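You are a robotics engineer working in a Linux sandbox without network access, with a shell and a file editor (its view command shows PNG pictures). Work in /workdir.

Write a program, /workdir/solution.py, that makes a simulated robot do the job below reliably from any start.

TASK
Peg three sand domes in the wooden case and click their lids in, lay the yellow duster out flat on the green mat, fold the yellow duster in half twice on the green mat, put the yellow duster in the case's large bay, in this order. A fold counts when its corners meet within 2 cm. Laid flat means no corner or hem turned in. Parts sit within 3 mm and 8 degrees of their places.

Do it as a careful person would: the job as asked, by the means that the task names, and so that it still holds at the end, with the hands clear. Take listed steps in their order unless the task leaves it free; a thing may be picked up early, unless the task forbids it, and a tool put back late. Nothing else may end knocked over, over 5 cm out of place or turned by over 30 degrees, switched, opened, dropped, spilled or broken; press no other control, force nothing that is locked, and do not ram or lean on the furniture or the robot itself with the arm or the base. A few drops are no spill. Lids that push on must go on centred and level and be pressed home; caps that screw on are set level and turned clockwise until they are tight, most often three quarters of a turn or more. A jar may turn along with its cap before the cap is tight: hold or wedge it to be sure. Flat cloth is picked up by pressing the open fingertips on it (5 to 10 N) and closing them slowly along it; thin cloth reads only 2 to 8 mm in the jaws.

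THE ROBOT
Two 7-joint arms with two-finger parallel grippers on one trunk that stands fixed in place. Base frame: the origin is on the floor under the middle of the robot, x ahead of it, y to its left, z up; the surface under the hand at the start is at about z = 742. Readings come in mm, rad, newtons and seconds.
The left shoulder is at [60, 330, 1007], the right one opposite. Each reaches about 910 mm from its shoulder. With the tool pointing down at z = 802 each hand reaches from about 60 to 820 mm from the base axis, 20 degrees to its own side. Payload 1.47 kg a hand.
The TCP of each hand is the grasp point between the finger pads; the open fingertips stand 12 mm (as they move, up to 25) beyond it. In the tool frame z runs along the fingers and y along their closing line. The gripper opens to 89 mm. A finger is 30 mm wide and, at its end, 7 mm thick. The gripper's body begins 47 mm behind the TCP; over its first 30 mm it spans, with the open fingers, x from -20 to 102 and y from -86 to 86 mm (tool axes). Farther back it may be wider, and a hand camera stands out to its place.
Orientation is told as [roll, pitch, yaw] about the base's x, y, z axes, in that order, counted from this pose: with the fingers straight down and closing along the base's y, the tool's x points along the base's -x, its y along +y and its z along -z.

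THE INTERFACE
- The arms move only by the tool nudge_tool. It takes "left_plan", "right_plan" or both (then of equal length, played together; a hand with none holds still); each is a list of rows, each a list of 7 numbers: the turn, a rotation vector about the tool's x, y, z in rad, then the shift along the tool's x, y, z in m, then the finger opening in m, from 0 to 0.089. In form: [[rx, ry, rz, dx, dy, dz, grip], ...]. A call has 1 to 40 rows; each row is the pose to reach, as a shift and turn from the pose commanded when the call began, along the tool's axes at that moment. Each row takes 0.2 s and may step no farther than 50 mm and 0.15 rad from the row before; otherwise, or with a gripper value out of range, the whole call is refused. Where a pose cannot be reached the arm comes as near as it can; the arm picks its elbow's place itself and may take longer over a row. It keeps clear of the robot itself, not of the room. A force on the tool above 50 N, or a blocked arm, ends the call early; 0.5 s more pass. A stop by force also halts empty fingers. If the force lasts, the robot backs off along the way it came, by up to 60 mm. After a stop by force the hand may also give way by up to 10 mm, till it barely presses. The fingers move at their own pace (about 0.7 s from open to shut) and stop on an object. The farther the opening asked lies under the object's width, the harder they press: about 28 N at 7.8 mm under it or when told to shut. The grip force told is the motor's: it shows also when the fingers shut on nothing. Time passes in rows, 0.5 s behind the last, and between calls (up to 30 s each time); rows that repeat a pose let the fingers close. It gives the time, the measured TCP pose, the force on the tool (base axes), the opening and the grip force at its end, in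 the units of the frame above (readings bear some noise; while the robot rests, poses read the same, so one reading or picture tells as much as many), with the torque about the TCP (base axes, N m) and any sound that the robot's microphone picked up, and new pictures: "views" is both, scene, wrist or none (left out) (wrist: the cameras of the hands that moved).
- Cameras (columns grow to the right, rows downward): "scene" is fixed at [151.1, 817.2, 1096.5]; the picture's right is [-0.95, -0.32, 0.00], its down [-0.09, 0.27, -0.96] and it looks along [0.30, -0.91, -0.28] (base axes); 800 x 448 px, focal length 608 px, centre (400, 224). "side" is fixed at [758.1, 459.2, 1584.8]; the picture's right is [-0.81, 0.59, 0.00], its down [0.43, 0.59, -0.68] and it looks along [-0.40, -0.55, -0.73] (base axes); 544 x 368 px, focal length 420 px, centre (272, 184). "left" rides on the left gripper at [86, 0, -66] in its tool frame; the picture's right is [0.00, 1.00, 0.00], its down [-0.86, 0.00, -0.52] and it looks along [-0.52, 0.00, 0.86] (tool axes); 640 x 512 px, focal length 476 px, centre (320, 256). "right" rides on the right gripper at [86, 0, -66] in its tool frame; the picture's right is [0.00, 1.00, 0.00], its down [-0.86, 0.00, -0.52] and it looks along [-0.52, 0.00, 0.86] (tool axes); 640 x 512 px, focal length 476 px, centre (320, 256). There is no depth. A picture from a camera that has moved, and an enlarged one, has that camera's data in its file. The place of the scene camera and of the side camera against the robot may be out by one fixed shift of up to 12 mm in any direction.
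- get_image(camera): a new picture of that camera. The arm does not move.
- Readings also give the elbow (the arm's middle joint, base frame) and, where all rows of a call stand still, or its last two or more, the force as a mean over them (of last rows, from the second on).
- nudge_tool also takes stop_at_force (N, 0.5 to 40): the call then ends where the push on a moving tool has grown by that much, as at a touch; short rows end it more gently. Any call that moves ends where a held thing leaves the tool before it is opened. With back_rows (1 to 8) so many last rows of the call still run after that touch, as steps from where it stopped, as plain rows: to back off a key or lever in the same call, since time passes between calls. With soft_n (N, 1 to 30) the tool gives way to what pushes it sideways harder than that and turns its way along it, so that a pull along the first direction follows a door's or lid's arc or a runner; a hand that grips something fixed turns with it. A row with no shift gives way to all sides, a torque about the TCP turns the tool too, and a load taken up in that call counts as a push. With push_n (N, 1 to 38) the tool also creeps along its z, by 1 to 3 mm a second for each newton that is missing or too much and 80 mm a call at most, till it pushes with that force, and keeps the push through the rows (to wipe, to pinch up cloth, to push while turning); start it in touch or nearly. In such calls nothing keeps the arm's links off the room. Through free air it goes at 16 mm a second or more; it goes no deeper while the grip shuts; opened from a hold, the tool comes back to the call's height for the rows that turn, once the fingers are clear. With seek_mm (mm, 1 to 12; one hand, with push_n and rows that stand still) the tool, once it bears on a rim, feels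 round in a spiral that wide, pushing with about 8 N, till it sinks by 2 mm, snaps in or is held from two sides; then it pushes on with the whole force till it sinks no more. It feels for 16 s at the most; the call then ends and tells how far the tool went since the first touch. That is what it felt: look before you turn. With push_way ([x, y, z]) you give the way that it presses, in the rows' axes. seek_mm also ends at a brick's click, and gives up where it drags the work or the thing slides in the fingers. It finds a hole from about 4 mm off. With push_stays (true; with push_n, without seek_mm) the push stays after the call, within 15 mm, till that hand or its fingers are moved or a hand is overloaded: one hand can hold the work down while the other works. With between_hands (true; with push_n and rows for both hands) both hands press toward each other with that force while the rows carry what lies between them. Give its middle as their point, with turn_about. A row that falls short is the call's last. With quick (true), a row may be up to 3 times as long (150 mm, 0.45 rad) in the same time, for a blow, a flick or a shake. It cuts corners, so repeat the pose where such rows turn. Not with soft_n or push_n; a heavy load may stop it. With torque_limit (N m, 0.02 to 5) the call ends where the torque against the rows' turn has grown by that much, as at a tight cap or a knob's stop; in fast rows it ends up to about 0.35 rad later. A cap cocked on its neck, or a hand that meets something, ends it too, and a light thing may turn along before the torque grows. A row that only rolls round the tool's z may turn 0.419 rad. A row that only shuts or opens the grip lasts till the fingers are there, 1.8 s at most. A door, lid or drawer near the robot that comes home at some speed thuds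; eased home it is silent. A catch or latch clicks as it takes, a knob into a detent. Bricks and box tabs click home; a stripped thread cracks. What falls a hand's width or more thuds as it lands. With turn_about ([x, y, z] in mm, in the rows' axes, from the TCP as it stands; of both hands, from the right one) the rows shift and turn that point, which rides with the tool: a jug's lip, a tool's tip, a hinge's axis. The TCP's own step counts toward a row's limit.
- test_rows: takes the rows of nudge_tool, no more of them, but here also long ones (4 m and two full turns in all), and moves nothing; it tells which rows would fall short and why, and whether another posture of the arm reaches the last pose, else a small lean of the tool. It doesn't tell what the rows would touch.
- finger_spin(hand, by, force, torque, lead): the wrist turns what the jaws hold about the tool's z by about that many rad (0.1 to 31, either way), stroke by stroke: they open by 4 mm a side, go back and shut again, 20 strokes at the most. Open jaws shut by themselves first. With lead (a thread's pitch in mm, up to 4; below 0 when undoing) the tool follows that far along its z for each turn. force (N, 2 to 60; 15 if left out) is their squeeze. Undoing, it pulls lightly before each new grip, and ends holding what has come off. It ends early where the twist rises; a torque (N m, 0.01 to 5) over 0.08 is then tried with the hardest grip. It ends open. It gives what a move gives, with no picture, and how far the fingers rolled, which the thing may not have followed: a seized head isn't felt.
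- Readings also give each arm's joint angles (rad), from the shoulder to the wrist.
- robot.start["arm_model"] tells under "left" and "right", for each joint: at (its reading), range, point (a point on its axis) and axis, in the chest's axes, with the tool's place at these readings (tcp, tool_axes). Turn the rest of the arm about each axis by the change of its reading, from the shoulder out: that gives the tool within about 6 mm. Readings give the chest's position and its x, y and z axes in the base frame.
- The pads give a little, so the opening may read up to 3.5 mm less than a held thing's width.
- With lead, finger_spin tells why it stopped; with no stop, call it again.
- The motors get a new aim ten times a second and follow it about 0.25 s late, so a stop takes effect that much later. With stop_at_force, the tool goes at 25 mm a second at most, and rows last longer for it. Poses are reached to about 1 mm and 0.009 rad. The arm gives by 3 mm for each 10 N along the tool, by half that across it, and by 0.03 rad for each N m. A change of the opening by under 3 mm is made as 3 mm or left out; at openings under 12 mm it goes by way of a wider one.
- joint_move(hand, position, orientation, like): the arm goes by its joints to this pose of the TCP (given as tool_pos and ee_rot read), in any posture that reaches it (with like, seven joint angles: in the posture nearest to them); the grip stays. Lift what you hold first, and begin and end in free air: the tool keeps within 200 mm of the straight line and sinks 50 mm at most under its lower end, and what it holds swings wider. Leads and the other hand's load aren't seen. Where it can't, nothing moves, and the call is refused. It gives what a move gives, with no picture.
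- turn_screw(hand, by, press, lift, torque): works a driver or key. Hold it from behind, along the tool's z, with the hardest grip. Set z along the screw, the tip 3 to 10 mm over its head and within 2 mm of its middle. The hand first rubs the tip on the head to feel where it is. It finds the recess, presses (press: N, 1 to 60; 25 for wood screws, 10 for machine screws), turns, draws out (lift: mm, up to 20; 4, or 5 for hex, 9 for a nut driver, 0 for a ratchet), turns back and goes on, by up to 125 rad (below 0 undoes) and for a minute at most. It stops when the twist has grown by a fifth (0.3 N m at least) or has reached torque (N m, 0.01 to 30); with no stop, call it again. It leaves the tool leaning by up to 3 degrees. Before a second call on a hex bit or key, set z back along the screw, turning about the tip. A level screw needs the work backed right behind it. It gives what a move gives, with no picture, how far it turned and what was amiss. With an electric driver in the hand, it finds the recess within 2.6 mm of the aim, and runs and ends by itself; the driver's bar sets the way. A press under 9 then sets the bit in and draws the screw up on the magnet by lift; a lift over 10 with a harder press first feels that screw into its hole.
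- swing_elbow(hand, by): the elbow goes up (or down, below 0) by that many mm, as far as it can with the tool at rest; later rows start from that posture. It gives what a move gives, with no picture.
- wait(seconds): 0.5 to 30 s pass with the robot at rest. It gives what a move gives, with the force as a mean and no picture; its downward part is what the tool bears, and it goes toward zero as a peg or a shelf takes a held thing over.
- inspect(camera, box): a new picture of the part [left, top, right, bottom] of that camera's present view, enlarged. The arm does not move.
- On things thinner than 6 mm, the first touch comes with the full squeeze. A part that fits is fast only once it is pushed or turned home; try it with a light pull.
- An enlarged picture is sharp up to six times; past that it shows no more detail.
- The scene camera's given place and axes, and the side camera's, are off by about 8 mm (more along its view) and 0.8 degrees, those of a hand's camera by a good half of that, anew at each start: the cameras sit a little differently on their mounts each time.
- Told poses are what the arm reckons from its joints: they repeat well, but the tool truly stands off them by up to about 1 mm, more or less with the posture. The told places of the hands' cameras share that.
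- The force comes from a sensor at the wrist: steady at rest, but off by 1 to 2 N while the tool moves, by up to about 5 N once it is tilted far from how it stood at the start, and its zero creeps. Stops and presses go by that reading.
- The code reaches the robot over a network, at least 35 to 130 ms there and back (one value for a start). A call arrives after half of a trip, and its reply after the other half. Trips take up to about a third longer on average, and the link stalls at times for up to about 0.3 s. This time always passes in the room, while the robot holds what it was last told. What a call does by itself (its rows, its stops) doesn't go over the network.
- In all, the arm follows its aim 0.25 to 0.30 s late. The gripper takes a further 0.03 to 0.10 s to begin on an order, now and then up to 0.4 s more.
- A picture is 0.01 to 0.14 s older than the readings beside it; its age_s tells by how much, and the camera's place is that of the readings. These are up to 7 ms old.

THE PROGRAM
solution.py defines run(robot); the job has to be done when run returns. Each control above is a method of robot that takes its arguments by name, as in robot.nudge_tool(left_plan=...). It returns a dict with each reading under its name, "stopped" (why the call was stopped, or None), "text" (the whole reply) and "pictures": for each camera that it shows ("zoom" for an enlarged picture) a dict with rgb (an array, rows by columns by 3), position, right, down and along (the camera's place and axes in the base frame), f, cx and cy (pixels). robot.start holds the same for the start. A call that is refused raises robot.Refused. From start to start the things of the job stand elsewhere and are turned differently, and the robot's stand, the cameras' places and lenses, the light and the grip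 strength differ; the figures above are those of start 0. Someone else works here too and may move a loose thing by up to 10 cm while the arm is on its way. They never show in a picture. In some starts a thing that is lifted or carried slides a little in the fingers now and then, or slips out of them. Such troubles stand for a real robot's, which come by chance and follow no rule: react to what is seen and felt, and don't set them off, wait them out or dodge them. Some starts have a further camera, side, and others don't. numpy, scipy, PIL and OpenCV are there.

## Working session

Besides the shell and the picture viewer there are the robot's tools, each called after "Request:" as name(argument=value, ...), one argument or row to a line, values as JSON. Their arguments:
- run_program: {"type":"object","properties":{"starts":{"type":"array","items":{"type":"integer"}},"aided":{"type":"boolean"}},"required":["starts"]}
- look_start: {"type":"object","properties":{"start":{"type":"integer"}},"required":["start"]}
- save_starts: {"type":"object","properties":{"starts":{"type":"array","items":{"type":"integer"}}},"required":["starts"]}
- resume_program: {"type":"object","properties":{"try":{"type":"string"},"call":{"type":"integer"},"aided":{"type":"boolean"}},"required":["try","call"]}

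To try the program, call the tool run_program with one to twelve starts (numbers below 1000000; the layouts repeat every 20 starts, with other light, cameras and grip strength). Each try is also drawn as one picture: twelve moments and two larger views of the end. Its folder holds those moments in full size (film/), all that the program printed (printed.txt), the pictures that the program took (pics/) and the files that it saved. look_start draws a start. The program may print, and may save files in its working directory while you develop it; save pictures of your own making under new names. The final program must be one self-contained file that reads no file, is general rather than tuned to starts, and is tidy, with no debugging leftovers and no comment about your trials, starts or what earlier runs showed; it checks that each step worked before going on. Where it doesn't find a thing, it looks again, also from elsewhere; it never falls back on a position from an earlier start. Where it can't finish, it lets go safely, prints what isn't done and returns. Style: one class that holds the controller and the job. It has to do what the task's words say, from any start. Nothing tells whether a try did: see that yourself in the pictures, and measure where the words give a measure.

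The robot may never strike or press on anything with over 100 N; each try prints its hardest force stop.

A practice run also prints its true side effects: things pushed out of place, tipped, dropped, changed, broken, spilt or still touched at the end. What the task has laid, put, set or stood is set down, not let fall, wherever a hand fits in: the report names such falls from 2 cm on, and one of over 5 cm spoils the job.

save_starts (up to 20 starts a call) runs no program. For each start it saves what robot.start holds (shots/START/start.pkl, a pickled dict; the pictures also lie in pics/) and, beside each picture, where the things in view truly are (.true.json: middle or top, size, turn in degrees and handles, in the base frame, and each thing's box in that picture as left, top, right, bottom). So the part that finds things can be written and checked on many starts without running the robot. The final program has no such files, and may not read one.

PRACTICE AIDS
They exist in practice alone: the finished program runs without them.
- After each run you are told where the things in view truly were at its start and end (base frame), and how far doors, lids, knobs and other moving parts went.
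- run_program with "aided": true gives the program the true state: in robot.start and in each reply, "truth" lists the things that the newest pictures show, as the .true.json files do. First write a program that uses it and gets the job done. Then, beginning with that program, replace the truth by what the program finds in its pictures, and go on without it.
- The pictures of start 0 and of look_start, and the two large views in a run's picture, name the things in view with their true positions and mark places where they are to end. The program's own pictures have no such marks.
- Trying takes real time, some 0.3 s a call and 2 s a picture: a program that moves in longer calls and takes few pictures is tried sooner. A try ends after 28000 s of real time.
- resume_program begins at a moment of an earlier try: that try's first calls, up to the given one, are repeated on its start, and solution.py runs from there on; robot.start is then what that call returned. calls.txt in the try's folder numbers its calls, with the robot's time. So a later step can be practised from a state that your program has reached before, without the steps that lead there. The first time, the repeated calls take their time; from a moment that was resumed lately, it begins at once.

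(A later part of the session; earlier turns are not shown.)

```bash
cd /workdir && cat src/a_head.py src/b_job.py src/b_motion.py src/z_debug.py src/x_scoop.py src/x_run.py; cat tools/build.sh
```

```text
"""Pegs three domes in the case, clicks their lids in, then flattens, folds and stows the duster.

Lengths are in mm and angles in rad, in the base frame. A hand's attitude is (yaw, lean x, lean y):
the fingers point from straight down towards (lean x, lean y) by that vector's length.
"""
import itertools
import json, time  #dbg
from types import SimpleNamespace

import cv2
import numpy as np
from PIL import Image  #dbg
from scipy.optimize import least_squares
from scipy.spatial.transform import Rotation

HANDS = ('left', 'right')
TABLE = 742.0
DOWN = np.diag([-1.0, 1.0, -1.0])
UP = np.array([0.0, 0.0, 1.0])
CAMERA, CAMERA_TILT = np.array([86.0, 0.0, -66.0]), 0.544
FINGERTIP = np.array([0.0, 0.0, 25.0])
UPPER_ARM, FOREARM = 297.7, 351.2
# Balls that enclose a hand (tool axes), and the radii of those along its arm from the wrist back.
HAND_BALLS = np.array([[0, 0, 5, 22], [0, 0, -60, 48], [80, 0, -70, 34], [0, 0, -125, 48], [0, 0, -190, 50],
                       [0, 0, -247, 62]], float)
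RADII = np.r_[HAND_BALLS[:, 3], 75, 60, 65, 90, 65]
HAND_EDGES = np.array([[102, 28, -47], [102, -28, -47], [104, 0, -80], [-20, 62, -47], [-20, -62, -47],
                       [20, 62, -47], [20, -62, -47], [-45, 0, -95]], float)
# Points on a finger: across it, outward from its pad, and back from its tip.
FINGER = np.array([(x, y, z) for x in np.linspace(-14.5, 14.5, 7) for y, z in (
    (0, 0), (3.5, 0), (7, 0), (7, 4), (7, 8), (7, 12), (12, 17), (12, 21), (20, 26), (20, 34), (20, 45),
    (0, 6), (0, 12), (0, 18), (0, 24))])
LEANS = np.array([v for v in itertools.product(np.arange(-20, 21) * 0.05, repeat=2) if np.hypot(*v) < 1.03])

GRID = 50.0
CASE_HALF, BOARD_HALF = np.array([152.0, 115.0]), np.array([100.0, 55.0])
CASE_FLOOR, CASE_TOP, BOARD_TOP, PEG_TOP = TABLE + 6, TABLE + 24, TABLE + 8, TABLE + 13.3
BAY_OFFSET, BAY_HALF, PEG_OFFSET, PEG_BAY_HALF = 37.0, 109.0, -112.2, 33.8
PEG_ROW = (-68.5, 0.0, 68.5)
DUSTER = np.array([312.0, 330.0])
SIDE = DUSTER.mean()
INSET = 21.0


class Trouble(Exception):
    """A step did not go as planned."""


def unit(v):
    v = np.asarray(v, float)
    return v / np.maximum(np.linalg.norm(v, axis=-1, keepdims=True), 1e-9)


def norm(v):
    return np.linalg.norm(v, axis=-1)


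def wrap(angle, period=2 * np.pi):
    return (angle + period / 2) % period - period / 2


def heading(angle):
    return np.array([np.cos(angle), np.sin(angle)])


def bearing(v):
    return np.arctan2(v[..., 1], v[..., 0])


def perp(v):
    return np.array([-v[1], v[0]])


def cross(a, b):
    return a[..., 0] * b[..., 1] - a[..., 1] * b[..., 0]


def at(xy, z):
    return np.array([xy[0], xy[1], z], float)


def local(xy, pose):
    """Places in the axes of a pose (x, y, angle) on the table."""
    ahead = heading(pose[2])
    return (np.asarray(xy)[..., :2] - pose[:2]) @ np.stack([ahead, perp(ahead)], 1)


def placed(xy, pose):
    ahead = heading(pose[2])
    return pose[:2] + np.asarray(xy) @ np.stack([ahead, perp(ahead)])


def outside(*beyond):
    """The distance from a block, given how far a point lies beyond each pair of its faces; negative within."""
    beyond = np.stack(np.broadcast_arrays(*beyond), -1)
    return norm(np.maximum(beyond, 0)) + np.minimum(beyond.max(-1), 0)


def tip_length(opening):
    """How far the fingertips stand beyond the TCP."""
    return FINGERTIP[2] - 13 * (opening / 89) ** 2.5


def finger_points(opening):
    return np.concatenate([FINGER * [1, side, -1] + [0, side * opening / 2, tip_length(opening)] for side in (1, -1)])


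def axes_of(attitude):
    """The tool's axes (columns) for one attitude or an array of them."""
    o = np.asarray(attitude, float)
    zero = np.zeros_like(o[..., 0])
    lean = Rotation.from_rotvec(np.stack([o[..., 2], -o[..., 1], zero], -1))
    return (lean * Rotation.from_rotvec(np.stack([zero, zero, o[..., 0]], -1))).as_matrix() @ DOWN


def attitude_of(axes, yaw_near):
    lean = unit(axes[:2, 2]) * np.arccos(np.clip(-axes[2, 2], -1, 1))
    upright = Rotation.from_rotvec([-lean[1], lean[0], 0]).as_matrix() @ axes
    return np.array([yaw_near + wrap(bearing(-upright[:2, 0]) - yaw_near), *lean])


def angle_between(axes_a, axes_b):
    return Rotation.from_matrix(axes_a.T @ axes_b).magnitude()


def project(pic, points):
    d = np.asarray(points, float) - pic['position']
    depth = np.maximum(d @ pic['along'], 1e-3)
    return np.stack([pic['cx'] + pic['f'] * (d @ pic['right']) / depth,
                     pic['cy'] + pic['f'] * (d @ pic['down']) / depth], -1)


def rays(pic, pixels):
    uv = np.asarray(pixels, float)
    return pic['along'] + ((uv[..., :1] - pic['cx']) * pic['right'] + (uv[..., 1:] - pic['cy']) * pic['down']) / pic['f']


def on_plane(pic, pixels, z):
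    d = rays(pic, pixels)
    return pic['position'] + d * (z - pic['position'][2]) / d[..., 2:]


class Job:
    """The controller of both arms and the job that it does."""

    def __init__(self, robot):
        self.robot = robot
        self.reply = robot.start
        model = self.reply['arm_model']
        self.shoulder = {h: np.add(self.reply['chest position'], model[h]['point'][0]) for h in HANDS}
        self.sense = {h: np.sign(model[h]['axis'][0][2]) for h in HANDS}
        self.links = {h: SimpleNamespace(**{k: np.array(v, float) for k, v in model[h].items()}) for h in HANDS}
        self.place, self.attitude, self.grip = {}, {}, {}
        for h in HANDS:
            self.sync(h, rewind=True)
            self.grip[h] = 0.0 if self.read(h, 'finger_force') > 3 else min(89.0, float(self.read(h, 'width')))
        self.wall = self.shoulder['right'][1] - 160
        self.mounts, self.lenses = {h: np.zeros(6) for h in HANDS}, {}
        self.mat, self.near_x, self.left_y, self.case, self.board = None, None, None, None, None
        self.free, self.loose, self.mistaken, self.held = None, {}, [], None
        self.pegged, self.lidded = [None] * 3, [None] * 3
        self.snaps, self.board_pushes = 0, 0
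        self.random = np.random.default_rng(0)
        self.truth, self.shots, self.t0, self.mode = robot.start.get('truth'), 0, time.time(), {}  #dbg

    # ------------------------------------------------------------------ the arms' geometry

    def read(self, hand, name):
        return np.array(self.reply[f'{hand}_{name}'], float)

    def easy_yaw(self, hand, place):
        """The yaw that leaves the last joint in the middle of its range."""
        return bearing(np.asarray(place)[:2] - self.shoulder[hand][:2]) - np.pi

    def arm(self, hand, places, attitudes):
        """Where the arm lies for an array of tool poses, with its elbow up."""
        shoulder, axes = self.shoulder[hand], axes_of(attitudes)
        z = axes[..., 2]
        hand_balls = places[:, None] + HAND_BALLS[:, :3] @ axes.transpose(0, 2, 1)
        flange = hand_balls[:, -1]
        offset = unit((flange - shoulder) * [1, 1, 0])
        for _ in range(3):
            offset = unit(offset - z * (offset * z).sum(1, keepdims=True))
            wrist = flange - 76 * offset
            span, out = norm(wrist - shoulder), unit((wrist - shoulder) * [1, 1, 0])
            rise = np.arcsin((wrist - shoulder)[:, 2] / span) + np.arccos(
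                np.clip((UPPER_ARM ** 2 + span ** 2 - FOREARM ** 2) / (2 * UPPER_ARM * span), -1, 1))
            elbow = shoulder + UPPER_ARM * (out * np.cos(rise)[:, None] + UP * np.sin(rise)[:, None])
            dip = np.arctan2((wrist - elbow)[:, 2], ((wrist - elbow) * out).sum(1)) - 0.222
            forearm = out * np.cos(dip)[:, None] + UP * np.sin(dip)[:, None]
            bend = np.arctan2((z * out).sum(1) * np.sin(dip) - z[:, 2] * np.cos(dip), (z * forearm).sum(1))
            offset = np.where(bend[:, None] > 0.15, forearm, out)
        offset = unit(flange - wrist)
        guess = bearing(places - shoulder) - np.pi - attitudes[:, 0]
        roll = guess + wrap(np.arctan2(-(offset * axes[..., 1]).sum(1), (offset * axes[..., 0]).sum(1)) - guess)
        links = [wrist, (2 * wrist + elbow) / 3, (wrist + 2 * elbow) / 3, elbow, (elbow + shoulder) / 2]
        return SimpleNamespace(axes=axes, balls=np.concatenate([hand_balls, np.stack(links, 1)], 1), wrist=wrist,
                               elbow=elbow, out=out, span=span, bend=bend, roll=roll)

    def wall_shortfall(self, hand, arm):
        """By how much the arm comes too near the wall beside the table."""
        ahead = ((arm.elbow - self.shoulder[hand]) * arm.out).sum(1)
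        swung = self.shoulder[hand][1] + 0.6 * np.minimum(ahead - 52, 0) + 52 * arm.out[:, 1]
        nearest = np.min([(arm.balls[:, :6, 1] - RADII[:6]).min(1) - 25, arm.wrist[:, 1] - 152,
                          np.minimum(arm.elbow[:, 1], swung) - 152], 0)
        return np.maximum(self.wall - nearest, 0)

    def misfit(self, hand, places, attitudes, nearest=190):
        """Zero for tool poses that the arm reaches clear of the room, with its wrist no nearer than that to its
        shoulder; else about the mm that it lacks."""
        arm = self.arm(hand, places, attitudes)
        edges = places[:, None] + HAND_EDGES @ arm.axes.transpose(0, 2, 1)
        lacks = [arm.span - 625, nearest - arm.span, 100 * (0.25 - arm.bend), 100 * (abs(arm.roll) - 2.8),
                 (self.ground(edges, 15) + 8 - edges[..., 2]).max(1),
                 (self.ground(arm.balls[:, 3:7], 40) + 8 + RADII[3:7] - arm.balls[:, 3:7, 2]).max(1)]
        return np.maximum(lacks, 0).sum(0) + self.wall_shortfall(hand, arm)

    def ground(self, xy, margin):
        """The height of what stands at these places: the mat, the case's rim or its domes."""
        if self.case is None:
            return np.full(xy.shape[:-1], TABLE)
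        xy = local(xy, self.case)
        inside = (abs(xy) < CASE_HALF + margin).all(-1)
        domes = (abs(xy - [PEG_OFFSET, 0]) < np.array([21, 91]) + margin).all(-1)
        return np.where(domes, 792.0, np.where(inside, CASE_TOP, TABLE))

    def best_pose(self, hand, tip, yaw, lean=(0, 0), leans=LEANS, flat=True):
        """The pose that fits and leans most nearly as asked, with the fingertips (flat: their lowest edge) at tip."""
        for options in (np.array([lean], float), leans):
            attitudes = np.c_[np.full(len(options), yaw), options]
            axes = axes_of(attitudes)
            places = tip - axes @ FINGERTIP + flat * UP * (15 * abs(axes[:, 2, :1]) + 5 * abs(axes[:, 2, 1:2]))
            lack = self.misfit(hand, places, attitudes)
            cost = norm(options - lean) + 0.1 * lack
            k = np.argmin(cost)
            if lack[k] == 0:
                break
        return SimpleNamespace(place=places[k], attitude=attitudes[k], lack=lack[k], cost=cost[k])

    def arms_gap(self, left, right):
        a, b = (self.arm(h, p.place[None], p.attitude[None]).balls[0] for h, p in zip(HANDS, (left, right)))
        return (norm(a[:, None] - b) - RADII[:, None] - RADII).min()

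    def chain(self, hand, joints):
        """The TCP, the tool's axes, the elbow and the Jacobian for an array of joint angles."""
        links = self.links[hand]
        turn, shift = np.tile(np.eye(3), (len(joints), 1, 1)), self.shoulder[hand] - links.point[0]
        points, axes = [], []
        for point, axis, change in zip(links.point, unit(links.axis), (joints - links.at).T):
            points.append(turn @ point + shift)
            axes.append(turn @ axis)
            turn = turn @ Rotation.from_rotvec(np.outer(change, axis)).as_matrix()
            shift = points[-1] - turn @ point
        tcp = turn @ links.tcp + shift
        jacobian = np.concatenate([np.cross(axes, tcp - points) / 1000, axes], 2).transpose(1, 2, 0)
        return tcp, turn @ links.tool_axes.T, points[3], jacobian

    def reach(self, hand, joints, place, axes):
        """The joint angles and the elbow with which an arm reaches a pose nearby; like the arm, it changes them least."""
        for _ in range(2):
            tcp, tool, elbow, jacobian = self.chain(hand, joints)
            error = np.c_[(place - tcp) / 1000, Rotation.from_matrix(axes @ tool.transpose(0, 2, 1)).as_rotvec()]
            inverse = jacobian.transpose(0, 2, 1) @ np.linalg.inv(jacobian @ jacobian.transpose(0, 2, 1) + 1e-5 * np.eye(6))
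            joints = joints + (inverse @ error[..., None])[..., 0]
        return joints, elbow

    def elbow_room(self, hand, joints, way):
        """How far each of these postures keeps the elbow off the wall and high up, and the joints off their limits,
        while the hand follows the way."""
        room, (low, high) = np.full(len(joints), np.inf), self.links[hand].range.T
        for (a, u), (b, v) in zip([(self.place[hand], self.attitude[hand])] + way, way):
            for s in np.linspace(0, 1, 2 + int(norm(b - a) / 30 + norm(v - u) / 0.15))[1:]:
                joints, elbow = self.reach(hand, joints, a + s * (b - a), axes_of(u + s * (v - u)))
                room = np.min([room, elbow[:, 1] - self.wall - 140, elbow[:, 2] - TABLE - 220, abs(elbow[:, 1]) - 60,
                               15 + 100 * np.minimum(joints - low, high - joints).min(1)], 0)
        return room

    # ------------------------------------------------------------------ motion

    def mind_elbow(self, hand, way):
        """Swivels an arm about its resting hand where the posture that it has leaves too little room on that way."""
        place, axes = self.place[hand], axes_of(self.attitude[hand])
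        postures = [self.read(hand, 'joint angles')[None]]
        if self.elbow_room(hand, postures[0], way)[0] > 18:
            return
        for sign in (1, -1):
            onward = sign * np.eye(7)[0]
            for _ in range(12):
                free = np.linalg.svd(self.chain(hand, postures[-1])[3][0])[2][-1]
                onward = free * np.sign(free @ onward)
                postures.append(self.reach(hand, postures[-1] + 0.2 * onward, place, axes)[0])
            postures.reverse()
        postures = np.concatenate(postures)
        room = self.elbow_room(hand, postures, way)
        room = np.minimum(room[1:-1], (room[:-2] + room[2:]) / 2)
        steps = int(np.argmax(np.minimum(room, 35) - 0.7 * abs(np.arange(-11, 12)))) - 11
        self.log('elbow', hand, steps, np.round(room[[11, 11 + steps]]))  #dbg
        for k in np.linspace(0, steps, 1 + (abs(steps) + 2) // 3)[1:]:
            self.move_joints(hand, place, axes, postures[12 + round(k)])
        if steps: self.log('   joints off', np.round(self.read(hand, 'joint angles') - postures[12 + steps], 2).tolist())  #dbg

    def sync(self, hand, rewind=False):
        """Takes the measured pose for the commanded one; with rewind, the yaw's whole turns come from the joints."""
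        self.place[hand] = self.read(hand, 'tool_pos')
        if rewind:
            yaw = self.easy_yaw(hand, self.place[hand]) - self.sense[hand] * self.read(hand, 'joint angles')[6]
        else:
            yaw = self.attitude[hand][0]
        self.attitude[hand] = attitude_of(self.tool_axes(hand), yaw)

    def tool_axes(self, hand):
        return Rotation.from_euler('xyz', self.read(hand, 'ee_rot')).as_matrix() @ DOWN

    def fingertip(self, hand):
        return self.place[hand] + axes_of(self.attitude[hand]) @ FINGERTIP

    def play(self, ways, step=45.0, hold=0, **options):
        """Takes the hands through their waypoints (place, attitude, opening; None keeps a value) together."""
        turn = 0.13
        if options.get('quick'):
            step, turn = 90.0, 0.33
        now = {h: (self.place[h], self.attitude[h], self.grip[h]) for h in ways}
        poses = {h: [] for h in ways}
        for points in zip(*ways.values()):
            goal = {h: [old if new is None else np.array(new, float) for old, new in zip(now[h], point)]
                    for h, point in zip(ways, points)}
            rows = max(1, *(int(np.ceil(max(norm(goal[h][0] - now[h][0]) / step,
                                            1.08 * norm(goal[h][1] - now[h][1]) / turn))) for h in ways))
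            for h, s in itertools.product(ways, np.arange(1, rows + 1) / rows):
                poses[h].append((now[h][0] + s * (goal[h][0] - now[h][0]), now[h][1] + s * (goal[h][1] - now[h][1]),
                                 float(goal[h][2])))
            now = goal
        for h in ways:
            poses[h] += poses[h][-1:] * hold
        for first in range(0, max(map(len, poses.values())), 40):
            self.nudge({h: poses[h][first:first + 40] for h in ways}, options)
            if self.reply['stopped']:
                if 'stop_at_force' in options:
                    return
                raise Trouble(self.reply['stopped'])

    def nudge(self, poses, options):
        plans = {}
        for h, rows in poses.items():
            back = axes_of(self.attitude[h]).T
            plans[h + '_plan'] = [[*map(float, Rotation.from_matrix(back @ axes_of(o)).as_rotvec()),
                                   *map(float, back @ (p - self.place[h]) / 1000), g / 1000] for p, o, g in rows]
        self.reply = self.robot.nudge_tool(**plans, **options)
        self.watch()  #dbg
        self.snaps += any(line.startswith('heard') and 'snap' in line for line in self.reply['text'].split('\n'))
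        worst = 0
        for h, rows in poses.items():
            self.place[h], self.attitude[h], self.grip[h] = rows[-1]
            off = norm(self.place[h] - self.read(h, 'tool_pos'))
            turned = angle_between(axes_of(self.attitude[h]), self.tool_axes(h))
            felt = self.reply['stopped'] or 'push_n' in options
            if felt or off > 1.5 or turned > 0.02:
                if not felt and (off > 6 or turned > 0.03): self.log('short', h, round(off, 1), round(turned, 3), self.notes())  #dbg
                self.sync(h)
            else:
                self.place[h] = 0.65 * self.place[h] + 0.35 * self.read(h, 'tool_pos')
            worst = max(worst, 0 if felt else off + 100 * turned)
        if worst > 30:
            raise Trouble('a hand fell short of its aim')

    def shift(self, hands, by, grip=None, **options):
        self.play({h: [(self.place[h] + by, None, grip)] for h in hands}, **options)

    def free_pose(self, hand, place, attitude):
        """The pose, or one near it that fits: leant about the fingertips, and moved off the wall if need be."""
        pose = self.best_pose(hand, place + axes_of(attitude) @ FINGERTIP, attitude[0], attitude[1:], flat=False)
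        aside = self.wall_shortfall(hand, self.arm(hand, pose.place[None], pose.attitude[None]))[0]
        return pose.place + [aside, aside, 0], pose.attitude

    def travel(self, goals, height=0.0):
        """Brings hands to (place, attitude, opening) through free air, no lower than height on the way."""
        ways = {}
        for h, (place, attitude, grip) in goals.items():
            start, end = (at(p, max(p[2], height)) for p in (self.place[h], place))
            ways[h] = [(*self.free_pose(h, start + s * (end - start), self.attitude[h] + s * (attitude - self.attitude[h])),
                        grip if s else None) for s in np.linspace(0, 1, 5)] + [(place, attitude, grip)]
        if all(place[2] >= height for place, _, _ in goals.values()):
            ways = {h: way[:-2] + way[-1:] for h, way in ways.items()}
        if all(self.place[h][2] >= height for h in goals):
            ways = {h: way[1:] for h, way in ways.items()}
        for h, way in ways.items():
            self.mind_elbow(h, [pose[:2] for pose in way])
        self.play(ways, quick=True, hold=1)

    def move_joints(self, hand, place, axes, like):
        self.reply = self.robot.joint_move(hand=hand, position=place.tolist(), like=[float(q) for q in like],
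                                           orientation=Rotation.from_matrix(axes @ DOWN).as_euler('xyz').tolist())
        self.watch()  #dbg
        self.sync(hand, rewind=True)
        if self.reply['stopped']:
            raise Trouble(self.reply['stopped'])

    def posture(self, hand, place, attitude):
        """Goes to a pose by the joints, ending with the elbow up and the shoulder half turned."""
        arm = self.arm(hand, place[None], attitude[None])
        way, sense = bearing(arm.out[0]), self.sense[hand]
        first = 0.5 * way + 0.1 if hand == 'right' else way
        self.move_joints(hand, place, axes_of(attitude), [sense * first, 0, sense * (way - first), 2, 0, 1.2, sense * arm.roll[0]])

    def tidy_arm(self, hand):
        """Brings an elbow that has strayed sideways or down back up."""
        place, attitude = self.place[hand], self.attitude[hand]
        strayed = norm(self.read(hand, 'elbow') - self.arm(hand, place[None], attitude[None]).elbow[0])
        if strayed > 90 or abs(self.read(hand, 'joint angles')[0]) > 1.4:
            self.posture(hand, place, attitude)

    def open_wide(self, hand):
        if self.read(hand, 'width') < 87:
            self.shift([hand], 0, grip=89, hold=2)

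    def view_pose(self, hand, aim, distance, yaw, tilt=0.0):
        """The pose that fits and has the camera look at aim from that far, as nearly as it can from straight above
        (or tilted by so much, with the tool more upright)."""
        lean = (tilt - CAMERA_TILT) * heading(yaw)
        attitudes = np.c_[np.full(len(LEANS) + 1, yaw), np.r_[[lean], LEANS]]
        axes = axes_of(attitudes)
        places = aim - axes @ (CAMERA + distance * np.array([-np.sin(CAMERA_TILT), 0, np.cos(CAMERA_TILT)]))
        k = np.argmin(norm(attitudes[:, 1:] - lean) + 0.1 * self.misfit(hand, places, attitudes))
        return places[k], attitudes[k]

    def log(self, *a):
        print('%6.1f' % self.reply['t'], *a, flush=True)
    def notes(self):
        return [l[:100] for l in self.reply['text'].split('\n') if not l.startswith(('hardest', 'left_', 'right_', 'chest', 't:', 'truth', 'stops so', 'hardest', 'left joints', 'right joints', 'stopped in'))]
    def say(self, tag, hands):
        self.log(tag, ' | '.join('%s %s o%s F%s w%s ff%s' % (h[0], self.read(h, 'tool_pos').tolist(), np.round(self.attitude[h], 2).tolist(), self.read(h, 'wrist_force').tolist(), self.read(h, 'width'), self.read(h, 'finger_force')) for h in hands), *self.notes())
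    def watch(self):
        r = self.reply
        with open('track.txt', 'a') as f:
            f.write(json.dumps({k: (np.asarray(v).tolist() if k != 'text' else [l for l in v.split('\n') if not l.startswith(('left_', 'right_', 'chest', 't:', 'truth'))]) for k, v in r.items() if k not in ('pictures', 'truth')}) + '\n')
        if r['stopped'] and 'as much as was asked' not in r['stopped']: self.log('STOPPED', r['stopped'], self.notes())
    def keep(self, pic, name):
        self.shots += 1
        name = 'p%02d_%s' % (self.shots, name)
        Image.fromarray(np.asarray(pic['rgb'])).save(name + '.png')
        d = {k: np.asarray(v).tolist() for k, v in pic.items() if k not in ('rgb', 'soft')}; d['truth'] = self.truth; d['t'] = self.reply['t']
        if name.endswith('_right'): self.log('PIC', name)
        json.dump(d, open(name + '.json', 'w'))
    def thing(self, name):
        found = [t for t in self.truth or [] if t['name'] == name]
        return found[0] if found else None
    def cloth_truth(self):
        d = self.thing('yellow duster')
        if d:
            c = np.array(d['own_corners'])
            self.log('  TRUE corners', np.round(c).astype(int).tolist(), 'open', d['lies_open'], 'top', d['top_z'], 'dist', [int(norm(c[i] - c[j])) for i, j in ((0, 1), (1, 2), (2, 3), (3, 0), (0, 2), (1, 3))])


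    def tell(self, tag, part):
        near = [t for t in self.truth or [] if t['name'].endswith(part.solid.kind)]
        t = min(near, key=lambda t: norm(t['centre'] - part.centre)) if near else None
        self.log(tag, part.solid.kind, np.round(part.centre, 1), 'tilt %.1f az %.2f match %.2f score %.0f' % (np.degrees(part.tilt), bearing(part.axis), part.match, part.score), 'true %s %s' % (t['centre'], t['tilt']) if t and tag[:3] in ('top', 'bot') else '')

    def show(self, name):
        shape = self.find_duster(name); q = self.square_of(shape)
        self.log('SHAPE', name, 'area', round(shape.area), q and ('sides', np.round(q.sides).tolist(), 'wavy', round(q.wavy), 'blunt', np.round(q.blunt).tolist(), 'skew', round(q.skew)))
        return q

    def setup(self, name):
        s = self.STATES[name]
        self.mounts = dict(zip(HANDS, np.array(s['cal']).reshape(2, 6)))
        self.mat, self.near_x, self.case = np.array(s['mat']), s['near'], np.array(s['case'])
        self.wall, self.left_y = self.mat[1] - 30, self.case[1] - 170

    def peek(self, aim, half, name, camera='scene'):
        if not hasattr(self, 'fixed'):
            self.fixed = {k: np.array(v) for k, v in self.robot.get_image(camera=camera)['pictures'][camera].items() if k in ('position', 'right', 'down', 'along', 'f', 'cx', 'cy')}
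        c = project(self.fixed, aim); size = np.array([1.5, 1]) * half * self.fixed['f'] / norm(aim - self.fixed['position'])
        c = np.clip(c, size, np.array([800, 448]) - size)
        told = self.robot.inspect(camera=camera, box=[int(v) for v in (*(c - size), *(c + size))])['pictures']['zoom']
        self.shots += 1
        Image.fromarray(np.asarray(told['rgb'])).save('p%02d_%s.png' % (self.shots, name))

    def true_corners(self, tag, name=None):
        self.picture('right', name)
        if name: self.picture('left', name)
        c = np.array(self.thing('yellow duster')['own_corners'])
        self.log('  TRUE', tag, np.round(c - UP * TABLE).astype(int).tolist())
        return c

    def gaps(self, tag):
        d = self.thing('yellow duster')
        if d:
            c = np.array(d['own_corners']); dist = norm(c[:, None] - c)
            self.log('GAPS', tag, np.round(c - [*c[:, :2].mean(0), TABLE]).astype(int).tolist(), 'near', np.round(np.sort(dist, 1)[:, 1]).tolist(), 'max %.0f' % dist.max())

    def fold_test(self, square, stage=0):
        way = np.array([0.0, 1.0])
        if stage < 1:
            self.fold(square, way, 1)
            square = self.show('fold1'); self.gaps('fold1')
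        if stage < 2:
            self.fold(square, np.array([-1.0, 0]), 2)
            square = self.show('fold2'); self.gaps('fold2')
            self.zoom('right', at(square.centre, TABLE), 110, 'zoom2')
        self.stow(square, np.array([1.0, 0]))
        self.travel({'left': (*self.view_pose('left', at(self.case[:2] + [37, 0], TABLE), 400, -1.5 * np.pi), 89), 'right': self.rest_pose('right')}, 860)
        self.picture('left', 'bay'); self.gaps('bay')

    def brief(self, s):
        return s and 'cost %.2f gap %.0f %s' % (s.cost, s.gap, [np.round(a, 2).tolist() for a in s.attitudes.values()])

    MODE = dict(film=True, tuck=5, scoop={1: (32, 0.04), 2: (36, 0.08), 4: (42, 0.11)}, gap=5, rise=3, behind=8, taut=2, short=4)

    def test(self):
        self.setup('021_start33')
        self.mode = dict(self.MODE)
        self.fold_test(self.show('flat'))


def run(robot):
    import traceback, io, contextlib
    if 'arm_model' not in robot.start:
        print('no model', list(robot.start)); robot.start['arm_model'] = Job.MODEL
    job = Job(robot)
    with open('log.txt', 'w') as f, contextlib.redirect_stdout(f):
        try:
            job.test()
        except Exception:
            print(traceback.format_exc())
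    print('real %.0f' % (time.time() - job.t0))
#!/bin/bash
# build.sh experiment-file
cd /workdir/src; cat a_head.py a_solid.py b_job.py b_motion.py c_vision.py c_fit.py $(ls d_*.py 2>/dev/null) $(ls e_*.py) z_debug.py y_state.py $1 x_run.py > ../solution.py; python3 -c "import ast;ast.parse(open('/workdir/solution.py').read())"
```

Request:
resume_program(
  try="021_start33",
  call=65,
  aided=true,
)

```text
start 33: the program ran to its end; ended at 240 s after 99 calls; force stops 0; side effects: duster is still touched; picture: runs/025_start33/film.png
truly, at the start (base frame, mm): collared sand dome middle [369.0, 291.0, 768.0], turned 6.0 degrees; collared sand dome middle [368.0, 217.0, 768.0], turned -101.0 degrees; collared sand dome middle [553.0, 291.0, 768.0], turned 117.0 degrees; cast lid middle [561.0, 212.0, 749.0], turned 26.0 degrees; cast lid middle [471.0, 174.0, 748.0], turned -125.0 degrees; cast lid middle [434.0, 319.0, 748.0], turned 56.0 degrees; yellow duster middle [544.0, -340.0, 763.0], its own corners [[526.0, -365.0, 743.0], [427.0, -418.0, 757.0], [511.0, -357.0, 796.0], [676.0, -335.0, 744.0]], 28% lying open; green mat top [691.0, 10.0, 742.0], turned -90.0 degrees; case's large bay top [527.0, 50.0, 748.0], turned -90.0 degrees; dome board middle [455.0, 250.0, 746.0], turned -90.0 degrees; wooden case middle [490.0, 50.0, 754.0], turned -90.0 degrees
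truly, at the end (base frame, mm): collared sand dome middle [369.0, 291.0, 768.0], turned 6.0 degrees; collared sand dome middle [368.0, 217.0, 768.0], turned -101.0 degrees; collared sand dome middle [553.0, 291.0, 768.0], turned 117.0 degrees; cast lid middle [561.0, 212.0, 749.0], turned 26.0 degrees; cast lid middle [471.0, 174.0, 748.0], turned -125.0 degrees; cast lid middle [434.0, 319.0, 748.0], turned 56.0 degrees; yellow duster middle [545.0, -240.0, 748.0], its own corners [[694.0, -321.0, 743.0], [384.0, -282.0, 743.0], [393.0, -260.0, 772.0], [686.0, -284.0, 755.0]], 44% lying open; green mat top [691.0, 10.0, 742.0], turned -90.0 degrees; case's large bay top [527.0, 50.0, 748.0], turned -90.0 degrees; wooden case middle [490.0, 50.0, 754.0], turned -90.0 degrees; dome board middle [455.0, 250.0, 746.0], turned -90.0 degrees
real 461
```

```bash
cd /workdir && cat src/c_vision.py; cat src/x_full.py; cat tools/mockfold.py; cat tools/montage.py
```

```text
    # ------------------------------------------------------------------ pictures

    def picture(self, hand, name=None, box=None):
        """A picture of a hand's camera, or an enlarged part of it, with the camera's true place."""
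        if box is None:
            reply = self.robot.get_image(camera=hand)
            self.truth = reply.get('truth', self.truth)  #dbg
            told = reply['pictures'][hand]
        else:
            told = self.robot.inspect(camera=hand, box=box)['pictures']['zoom']
        pic = {k: np.array(told[k], float) for k in ('position', 'right', 'down', 'along', 'f')}
        pic.update(rgb=np.asarray(told['rgb']), cx=told['cx'] - 0.5, cy=told['cy'] - 0.5, hand=hand)
        if box is None:
            self.lenses[hand] = pic['f'], pic['cx'], pic['cy'], *pic['rgb'].shape[1::-1]
        pic = self.mounted(pic, self.mounts[hand])
        if name: self.keep(pic, name + '_' + hand)  #dbg
        return pic

    def zoom(self, hand, aim, half, name=None):
        """An enlarged picture of all that lies within half of aim."""
        f, cx, cy, width, height = self.lenses[hand]
        x, y, z = (aim - self.read(hand, 'tool_pos')) @ self.tool_axes(hand) - CAMERA
        down, along = -x * np.cos(CAMERA_TILT) - z * np.sin(CAMERA_TILT), z * np.cos(CAMERA_TILT) - x * np.sin(CAMERA_TILT)
        size = np.minimum(np.array([1.25, 1]) * half * f / along, [width / 2, height / 2])
        middle = np.clip([cx + f * y / along, cy + f * down / along], size, [width, height] - size)
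        return self.picture(hand, name, [int(v) for v in (*(middle - size), *(middle + size))])

    @staticmethod
    def mounted(pic, error):
        """The picture with its camera shifted (mm) and turned (mrad) along the camera's own axes."""
        axes = np.stack([pic['right'], pic['down'], pic['along']], 1)
        right, down, along = (axes @ Rotation.from_rotvec(error[3:] / 1000).as_matrix()).T
        return dict(pic, position=pic['position'] + axes @ error[:3], right=right, down=down, along=along)

    @staticmethod
    def tints(pic, blur=1.0):
        """How much redder and bluer than the mat each pixel is, and its log brightness against the mat's."""
        log = np.log(cv2.GaussianBlur(pic['rgb'].astype(np.float32), (0, 0), blur) + 3)
        red, blue = log[..., 0] - log[..., 1], log[..., 2] - log[..., 1]
        lit = log[..., 1] > np.log(35)
        mat = lit & (red < np.percentile(red[lit], 4) + 0.12)
        return red - np.median(red[mat]), blue - np.median(blue[mat]), log[..., 1] - np.median(log[..., 1][mat])

    def duster_mask(self, pic):
        red, blue, _ = self.tints(pic)
        yellow = ((blue < -0.33) & (red > 0.25) & (red < 0.62 - 0.08 * blue)).astype(np.uint8)
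        count, labels = cv2.connectedComponents(cv2.morphologyEx(yellow, cv2.MORPH_OPEN, np.ones((6, 6), np.uint8)))
        deep = np.bincount(labels[(blue < -0.65) & (labels > 0)], minlength=count)
        if deep.max() < 300:
            return None
        mask = (labels == deep.argmax()).astype(np.uint8)
        rim = yellow | ((blue < -0.08) & (red > 0.42) & (red < 0.6))
        for _ in range(7):
            mask = cv2.dilate(mask, np.ones((3, 3), np.uint8)) & rim
        return cv2.morphologyEx(mask, cv2.MORPH_CLOSE, np.ones((3, 3), np.uint8))

    def duster_shape(self, pic, z=TABLE + 2):
        """The duster's outline seen from above, in steps of 2 mm anticlockwise, with its tips."""
        mask = self.duster_mask(pic)
        if mask is None:
            return None
        pixels = max(cv2.findContours(mask, cv2.RETR_EXTERNAL, cv2.CHAIN_APPROX_NONE)[0], key=cv2.contourArea)[:, 0]
        points = on_plane(pic, pixels, z)[:, :2]
        points = sum(np.roll(points, k, 0) for k in (-1, 0, 1)) / 3
        area = cv2.contourArea(points.astype(np.float32), True)
        ring = np.r_[points, points[:1]][::1 if area > 0 else -1]
        run = np.r_[0, np.cumsum(norm(np.diff(ring, axis=0)))]
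        line = np.stack([np.interp(np.arange(0, run[-1] - 1, 2.0), run, ring[:, k]) for k in (0, 1)], 1)
        cut = ~self.in_view(pic, pixels)
        return SimpleNamespace(line=line, area=abs(area), centre=line.mean(0), tips=self.tips(line),
                               cut=points[cut].mean(0) if cut.sum() > 3 else None)

    @staticmethod
    def in_view(pic, pixels):
        """Which pixels of a hand camera lie clear of the picture's border and of the open fingers."""
        height, width = pic['rgb'].shape[:2]
        u, v = pixels[..., 0], pixels[..., 1]
        x, y = abs(u - pic['cx']) / pic['f'], (v - pic['cy']) / pic['f']
        return (u > 1) & (v > 1) & (u < width - 2) & (v < height - 2) & ~((y > 0.225) & (x > np.maximum(0.46 - 0.35 * (y - 0.225), 0.39)))

    @staticmethod
    def tips(line):
        """The outline's sharp bends, each with its two straight edges and how well it passes for a real corner."""
        count = len(line)
        before, after = np.roll(line, 14, 0) - line, np.roll(line, -14, 0) - line
        angles = np.arctan2(cross(after, before), (before * after).sum(1)) % (2 * np.pi)
        least = np.min([np.roll(angles, k) for k in range(-8, 9)], 0)
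        found = []
        for i in np.flatnonzero((angles < 2.4) & (angles <= least)):
            edges = []
            for way in (1, -1):
                points = line[(i + way * np.arange(3, min(170, count // 2))) % count]
                n = 8
                while n < len(points) and abs(cross(points[:n] - points[0], unit(points[n] - points[0]))).max() < 2.5 + 0.02 * n:
                    n += 1
                near = points[:max(8, min(n - 4, 35))]
                along = np.linalg.svd(near - near.mean(0))[2][0]
                edges.append(SimpleNamespace(through=near.mean(0), length=2.0 * n + 4, points=points,
                                             along=along * np.sign(along @ (near[-1] - near[0]))))
            a, b = edges
            angle = np.arctan2(cross(a.along, b.along), a.along @ b.along) % (2 * np.pi)
            corner = line[i]
            if abs(angle - np.pi / 2) < 0.7:
                corner = a.through + a.along * cross(b.through - a.through, b.along) / cross(a.along, b.along)
            blunt = norm(line - corner).min()
            real = (np.exp(-((angle - np.pi / 2) / 0.22) ** 2 - (max(blunt - 3, 0) / 4) ** 2)
                    * min(1, min(a.length, b.length) / 60))
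            found.append(SimpleNamespace(index=i, point=line[i], corner=corner, angle=angles[i], edges=edges, real=real,
                                         blunt=blunt, inward=unit(unit(before[i]) + unit(after[i]))))
        return found

    def square_of(self, shape):
        """The four-sided figure that the outline follows: its corners, and how far the outline leaves it."""
        corners = cv2.boxPoints(cv2.minAreaRect(shape.line.astype(np.float32))).astype(float)
        corners = corners[::1 if cross(corners[1] - corners[0], corners[2] - corners[1]) > 0 else -1]
        for _ in range(2):
            along = unit(np.roll(corners, -1, 0) - corners)
            inside = cross(along, shape.line[:, None] - corners)
            sides = []
            for k in range(4):
                points = shape.line[abs(inside).argmin(1) == k]
                if len(points) < 20:
                    return None
                x = cv2.fitLine(points.astype(np.float32), cv2.DIST_HUBER, 0, 0.01, 0.01)[:, 0].astype(float)
                sides.append((x[2:], x[:2]))
            if any(abs(cross(sides[k - 1][1], sides[k][1])) < 0.5 for k in range(4)):
                return None
            corners = np.array([p + u * cross(q - p, v) / cross(u, v) for (p, u), (q, v) in zip(sides, np.roll(sides, 1, 0))])
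        inside = cross(unit(np.roll(corners, -1, 0) - corners), shape.line[:, None] - corners)
        return SimpleNamespace(corners=corners, centre=corners.mean(0), sides=norm(np.roll(corners, -1, 0) - corners),
                               wavy=abs(inside).min(1).max(), blunt=norm(shape.line[:, None] - corners).min(0),
                               skew=abs(norm(corners[0] - corners[2]) - norm(corners[1] - corners[3])))


    def gaps(self, tag, way):
        d = self.thing('yellow duster')
        if d:
            c = np.array(d['own_corners']); c = np.c_[c[:, :2] @ -way, c[:, :2] @ perp(-way), c[:, 2] - TABLE]
            c[:, :2] -= c[:, :2].mean(0)
            self.log('GAPS', tag, np.round(c).astype(int).tolist(), 'max %.0f' % norm(c[:, None] - c).max())

    def cloth_test(self):
        square = self.flatten()
        if square is None: return self.log('NOT FLAT')
        self.log('FLAT'); self.mode['force'] = 8
        lay = self.first_fold(square)
        strip = self.show('fold1'); self.gaps('fold1', lay.drag)
        self.mode['film'] = True; self.mode['force'] = self.mode['force2']
        lay = self.second_fold(strip)
        quarter = self.show('fold2'); self.gaps('fold2', lay.drag)
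        self.zoom('right', at(quarter.centre, TABLE), 110, 'zoom2')
        self.mode['force'] = 8
        self.stow(quarter, lay.drag)
        self.travel({'left': (*self.view_pose('left', at(self.case[:2] + [37, 0], TABLE), 400, -1.5 * np.pi), 89), 'right': self.rest_pose('right')}, 860)
        self.picture('left', 'bay'); self.gaps('bay', np.array([-1, 0]))

    def test(self):
        D = [[467,-279],[547,-329],[512,-210],[509,-168],[535,-333],[568,-235],[587,-358],[572,-232],[593,-212],[525,-189],[649,-226],[601,-155],[449,-225],[544,-340],[510,-151],[564,-160],[577,-243],[635,-268],[659,-152],[475,-291]]
        k = int(norm(np.array(D) - self.thing('yellow duster')['centre'][:2]).argmin())
        self.mode = dict(parts=12, film=False, rounds=12, b1=4, b2=3, inset=24, stow=40, out=4, cant=0.08, anchored=True, force=8, force2=8, tuck=5,
                         ridge=('across', 'along', 'diag')[k % 3], opening=40, least2=1.8, open2=40)
        self.mode.update([{}, dict(force2=14, stow=30), dict(open2=56, anchored=False), dict(force2=14, open2=56, stow=30, anchored=False)][k % 4])
        self.log('LAYOUT', k, self.mode)
        self.survey()
        self.look_over()
        self.cloth_test()
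        self.travel({h: self.rest_pose(h) for h in HANDS}, 860)


def run(robot):
    import traceback, io, contextlib
    job = Job(robot)
    with open('log.txt', 'w') as f, contextlib.redirect_stdout(f):
        try:
            job.test()
        except Exception:
            print(traceback.format_exc())
    print('real %.0f' % (time.time() - job.t0), job.pegged, job.lidded)
import sys; sys.path[:0]=['/workdir','/workdir/tools']
from mock import *
import os; os.chdir('/workdir/tmp')
for k in map(int,sys.argv[1:]):
    m=Mock(k); j=Job(m); m.job=j; j.say=lambda *a:None; j.keep=lambda *a:None; j.cloth_truth=lambda:None; j.gaps=lambda *a:None; j.zoom=lambda *a:None
    c=j.thing('wooden case')['centre']; x0=max(c[0]-166,330+0.5*max(0,c[1]-70)); yl=c[1]-170; o=np.array([x0,yl])
    j.case=np.r_[c[:2],0.]; j.mat=j.case[:2]-[191,660]; j.wall=j.mat[1]-30; j.near_x=x0; j.left_y=yl
    j.mode=dict(j.MODE,film=False); j.outline_near=lambda *a:np.zeros((0,2))
    print('=====',k,c); j.posture('left',*j.rest_pose('left')[:2]); j.posture('right',*j.rest_pose('right')[:2]); t=time.time()
    dx=float(os.environ.get('DX',20))
    j.corner_near=lambda *a:None
    m.polys=[rect(o+[dx+156,-173],0,312,330)]; j.fold(j.show('flat'),np.array([0,1.]),1)
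    y=j.fingertip('left')[1]+8
    m.polys=[rect([x0+dx+156,y+82],0,312,165)]; j.fold(j.show('f1'),np.array([-1.,0]),2)
    x=j.fingertip('left')[0]-8
    m.polys=[rect([x-78,y+82],0,158,165)]; j.fold_test(j.show('f2'),2)
    print('cpu',time.time()-t,'margin',m.marg)
import sys
from PIL import Image, ImageDraw
def montage(files, out, cols=4, w=400, labels=None):
    ims=[Image.open(f).convert('RGB') if isinstance(f,str) else f for f in files]
    ims=[im.resize((w,int(im.height*w/im.width)),Image.LANCZOS) for im in ims]
    h=max(i.height for i in ims)
    rows=(len(ims)+cols-1)//cols
    M=Image.new('RGB',(cols*w,rows*h))
    d=ImageDraw.Draw(M)
    for k,im in enumerate(ims):
        M.paste(im,((k%cols)*w,(k//cols)*h))
        lab=labels[k] if labels else (files[k] if isinstance(files[k],str) else str(k))
        d.text(((k%cols)*w+3,(k//cols)*h+3),lab[-40:],fill=(255,0,255))
    M.save(out)
if __name__=='__main__':
    montage(sys.argv[4:],sys.argv[1],int(sys.argv[2]),int(sys.argv[3]))
```

```bash
cd /workdir && cat runs/025_start33/log.txt | cut -c1-330; ls runs/025_start33
```

```text
 125.8 PIC p01_flat_right
 125.8   TRUE corners [[688, -514, 743], [376, -509, 746], [376, -180, 748], [687, -178, 744]] open 1.0 top 751.0 dist [312, 329, 311, 336, 457, 454]
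 125.8 SHAPE flat area 103636 ('sides', [313.0, 333.0, 312.0, 331.0], 'wavy', 4, 'blunt', [1.0, 2.0, 2.0, 5.0], 'skew', 8)
 125.8 FOLD 1 cost 0.44 gap 14 [[-3.15, 0.3, -0.04], [-3.15, -0.05, -0.04]] cost 0.06 gap 16 [[-3.15, 0.15, -0.0], [-3.15, 0.1, 0.15]] cost 0.39 gap 16 [[-3.15, 0.55, -0.0], [-3.15, 0.3, -0.0]] [[396.0, -93.0, 891.0], [395.0, -305.0, 750.0]]
 125.8   TRUE before [[688, -514, 1], [376, -509, 4], [376, -180, 6], [687, -178, 2]]
 129.3 elbow left -8 [11. 24.]
 132.9    joints off [0.02, -0.06, -0.06, 0.0, 0.06, -0.06, -0.01]
 132.9 aim left [ 374.6 -175.3] [ 373.7 -177.9]
 132.9 PIC p03_aim_right
 132.9 aim right [ 686.8 -177.6] [ 688.1 -176.7]
 136.3 press l [388.6, -188.2, 770.6] o[-3.15, 0.3, -0.03] F[-2.1, 3.6, 8.9] w32.9 ff2.4 | r [668.0, -185.5, 768.1] o[-3.14, -0.04, -0.04] F[-4.2, -0.2, 7.9] w32.9 ff0.8
 143.9 shut l [390.5, -203.9, 773.9] o[-3.15, 0.3, -0.04] F[0.2, 1.7, 7.4] w8.4 ff6.0 | r [667.9, -201.3, 768.6] o[-3.15, -0.05, -0.04] F[-1.6, 0.7, 4.9] w1.8 ff21.4
 145.3 shut l [389.6, -202.8, 773.6] o[-3.15, 0.3, -0.04] F[-0.3, 0.0, 1.4] w2.1 ff23.9
 146.4 lifted l [389.5, -202.3, 798.2] o[-3.15, 0.3, -0.04] F[-0.5, 0.0, 0.7] w2.1 ff23.7 | r [666.9, -202.2, 790.7] o[-3.15, -0.05, -0.04] F[-0.4, 0.2, -0.5] w1.8 ff21.3
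 147.4   TRUE scooped [[691, -510, 1], [377, -503, 2], [381, -218, 44], [683, -217, 38]]
 147.4 PIC p05_scooped_right
 147.4 PIC p07_lifted_right
 147.4 behind {'left': -21, 'right': -38}
 153.1 PIC p09_corner_right
 153.1 corners {'left': ([373.0, -327.0], [385.0, -312.5]), 'right': ([686.0, -330.0], [697.9, -313.5])}
 153.1   TRUE look [[698, -315, 1], [387, -312, 3], [380, -236, 87], [682, -238, 96]]
 156.0 end l [393.0, -289.6, 778.7] o[-3.15, 0.55, -0.0] F[-0.4, 0.2, 1.6] w2.1 ff23.4 | r [670.4, -290.2, 777.2] o[-3.15, 0.3, -0.0] F[-0.1, 0.4, 0.2] w1.8 ff21.2
 156.0   TRUE end [[699, -317, 1], [386, -316, 1], [392, -289, 9], [694, -290, 17]]
 157.4   TRUE open [[699, -317, 1], [386, -315, 1], [392, -292, 25], [690, -283, 12]]
 158.7   TRUE swept [[699, -317, 1], [386, -315, 1], [396, -313, 8], [693, -280, 13]]
 158.7 PIC p11_swept_right
 166.8 PIC p12_fold1_right
 166.8   TRUE corners [[699, -317, 743], [386, -315, 743], [392, -290, 763], [693, -280, 755]] open 0.45 top 765.0 dist [313, 32, 301, 39, 308, 309]
 166.8 SHAPE fold1 area 47799 ('sides', [317.0, 150.0, 321.0, 149.0], 'wavy', 5, 'blunt', [1.0, 5.0, 3.0, 2.0], 'skew', 0)
 166.8 GAPS fold1 [[156, -16, 1], [-156, -14, 1], [-150, 10, 21], [150, 20, 13]] near [39.0, 33.0, 33.0, 39.0] max 313
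 166.8 FOLD 2 cost 0.14 gap 17 [[-1.56, 0.08, -0.05], [-4.71, 0.08, 0.1]] cost 0.01 gap 24 [[-1.56, 0.0, -0.05], [-4.71, -0.0, 0.1]] cost 0.02 gap 23 [[-1.56, 0.0, -0.15], [-4.71, 0.0, 0.0]] [[337.0, -184.0, 881.0], [538.0, -182.0, 752.0]]
 166.8   TRUE before [[699, -317, 1], [386, -315, 1], [392, -290, 21], [693, -280, 13]]
 170.3 aim left [ 385.2 -162.3] [ 385.4 -164.4]
 170.3 PIC p14_aim_right
 170.3 aim right [ 386.1 -311.1] [ 385.1 -315.2]
 173.8 press l [398.6, -183.9, 768.6] o[-1.56, 0.08, -0.05] F[-1.8, 3.4, 8.5] w36.8 ff1.7 | r [396.3, -296.5, 769.2] o[-4.7, 0.08, 0.1] F[-3.0, -1.4, 8.1] w36.8 ff2.2
 181.5 shut l [414.9, -183.8, 769.5] o[-1.57, 0.09, -0.05] F[-1.3, -0.3, 3.7] w8.4 ff3.9 | r [413.6, -295.6, 771.3] o[-4.71, 0.08, 0.1] F[-1.3, 0.2, 3.2] w7.7 ff3.7
 187.7 shut l [414.8, -184.0, 770.4] o[-1.57, 0.08, -0.05] F[-0.5, -0.4, 0.9] w7.7 ff3.2 | r [412.7, -295.5, 773.7] o[-4.71, 0.09, 0.1] F[0.1, 0.7, 1.0] w2.1 ff23.7
 189.2 shut l [415.1, -183.6, 773.7] o[-1.57, 0.08, -0.05] F[-0.4, -0.5, 0.7] w2.1 ff19.7
 190.3 lifted l [415.2, -183.1, 798.7] o[-1.57, 0.08, -0.05] F[-0.3, -0.2, 0.1] w2.1 ff19.4 | r [413.3, -295.5, 798.1] o[-4.71, 0.09, 0.1] F[-0.2, 0.7, -0.3] w2.1 ff23.4
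 191.3   TRUE scooped [[698, -317, 1], [385, -290, 1], [430, -279, 57], [692, -280, 13]]
 191.3 PIC p16_scooped_right
 191.3 PIC p18_lifted_right
 191.3 behind {'left': -49, 'right': 0}
 191.3 MISS ['right']
 195.3   TRUE open [[698, -317, 1], [385, -289, 1], [404, -280, 33], [692, -280, 13]]
 196.8   TRUE swept [[698, -317, 1], [385, -289, 1], [397, -268, 29], [692, -280, 13]]
 196.8 PIC p19_swept_right
 199.4 PIC p20_aim_right
 199.4 aim right [ 385.1 -315.2] [ 385.9 -294.3]
 203.0 press r [395.8, -275.6, 769.1] o[-4.7, 0.07, 0.09] F[-3.2, 0.7, 8.3] w38.1 ff2.2
 210.6 shut r [415.3, -274.8, 772.1] o[-4.71, 0.08, 0.1] F[0.1, 0.8, 3.1] w2.4 ff10.6
 211.6 short right 11.2 0.026 []
 211.6 lifted r [410.2, -277.2, 788.0] o[-4.71, 0.06, 0.09] F[2.7, -2.9, -14.3] w2.4 ff10.7
 212.7 short right 6.5 0.017 []
 212.7   TRUE scooped [[695, -320, 1], [388, -281, 1], [420, -257, 47], [689, -283, 13]]
 212.7 PIC p21_scooped_right
 212.7 PIC p22_lifted_right
 212.7 behind {'right': -2}
 212.7 MISS ['right']
 214.4 short right 8.5 0.016 []
 215.7   TRUE open [[695, -320, 1], [387, -285, 1], [402, -261, 35], [689, -283, 13]]
 217.2 short right 5.4 0.033 []
 217.2   TRUE swept [[695, -320, 1], [386, -285, 1], [391, -260, 24], [689, -283, 13]]
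 217.2 PIC p23_swept_right
 220.3 PIC p24_aim_right
 220.3 aim right [ 385.9 -294.3] [ 385.8 -293.9]
 223.2 press r [395.4, -274.6, 769.3] o[-4.71, 0.08, 0.1] F[-2.1, -0.7, 7.6] w38.8 ff1.0
 231.0 shut r [413.3, -274.7, 771.1] o[-4.71, 0.08, 0.1] F[-0.5, 0.6, 1.1] w2.4 ff6.9
 232.0 short right 8.4 0.021 []
 232.0 lifted r [410.8, -276.1, 788.2] o[-4.72, 0.06, 0.09] F[2.3, -3.2, -14.8] w2.4 ff7.3
 233.1 short right 7.5 0.015 []
 233.1   TRUE scooped [[694, -321, 1], [386, -279, 1], [420, -262, 48], [686, -284, 13]]
 233.1 PIC p25_scooped_right
 233.1 PIC p26_lifted_right
 233.1 behind {'right': 0}
 233.1 MISS ['right']
 234.9 short right 8.7 0.014 []
 236.1   TRUE open [[694, -321, 1], [385, -281, 1], [401, -261, 32], [686, -284, 13]]
 237.6 short right 4.8 0.03 []
 237.6   TRUE swept [[694, -321, 1], [384, -282, 1], [392, -256, 25], [686, -284, 13]]
 237.6 PIC p27_swept_right
Traceback (most recent call last):
  File "solution.py", line 1934, in run
    job.test()
    ~~~~~~~~^^
  File "solution.py", line 1924, in test
    self.fold_test(self.show('flat'))
    ~~~~~~~~~~~~~~^^^^^^^^^^^^^^^^^^^
  File "solution.py", line 1907, in fold_test
    self.fold(square, np.array([-1.0, 0]), 2)
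    ~~~~~~~~~^^^^^^^^^^^^^^^^^^^^^^^^^^^^^^^^
  File "solution.py", line 1782, in fold
    flap = self.scoop(hem, plan.taking, layers, {h: [self.pose_at(tips[h][0], plan.rising[h]), self.pose_at(tips[h][-1], plan.laying[h])] for h in HANDS})
  File "solution.py", line 1729, in scoop
    raise Trouble('a hem was not taken up')
<run_path>.Trouble: a hem was not taken up

calls.txt
film
film.png
log.txt
p01_flat_right.json
p01_flat_right.png
p02_aim_left.json
p02_aim_left.png
p03_aim_right.json
p03_aim_right.png
p04_scooped_left.json
p04_scooped_left.png
p05_scooped_right.json
p05_scooped_right.png
p06_lifted_left.json
p06_lifted_left.png
p07_lifted_right.json
p07_lifted_right.png
p08_corner_left.json
p08_corner_left.png
p09_corner_right.json
p09_corner_right.png
p10_swept_left.json
p10_swept_left.png
p11_swept_right.json
p11_swept_right.png
p12_fold1_right.json
p12_fold1_right.png
p13_aim_left.json
p13_aim_left.png
p14_aim_right.json
p14_aim_right.png
p15_scooped_left.json
p15_scooped_left.png
p16_scooped_right.json
p16_scooped_right.png
p17_lifted_left.json
p17_lifted_left.png
p18_lifted_right.json
p18_lifted_right.png
p19_swept_right.json
p19_swept_right.png
p20_aim_right.json
p20_aim_right.png
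p21_scooped_right.json
p21_scooped_right.png
p22_lifted_right.json
p22_lifted_right.png
p23_swept_right.json
p23_swept_right.png
p24_aim_right.json
p24_aim_right.png
p25_scooped_right.json
p25_scooped_right.png
p26_lifted_right.json
p26_lifted_right.png
p27_swept_right.json
p27_swept_right.png
pics
printed.txt
solution.py
track.txt
```

```bash
cd /workdir/runs/025_start33 && python3 ../../tools/montage.py ../../tmp/m.png 4 480 p02*.png p03*.png p04*.png p05*.png p08*.png p09*.png p10*.png p11*.png p12*.png p14*.png p15*.png p16*.png p18*.png p19*.png p20*.png p21*.png
```

```text
(no output)
```

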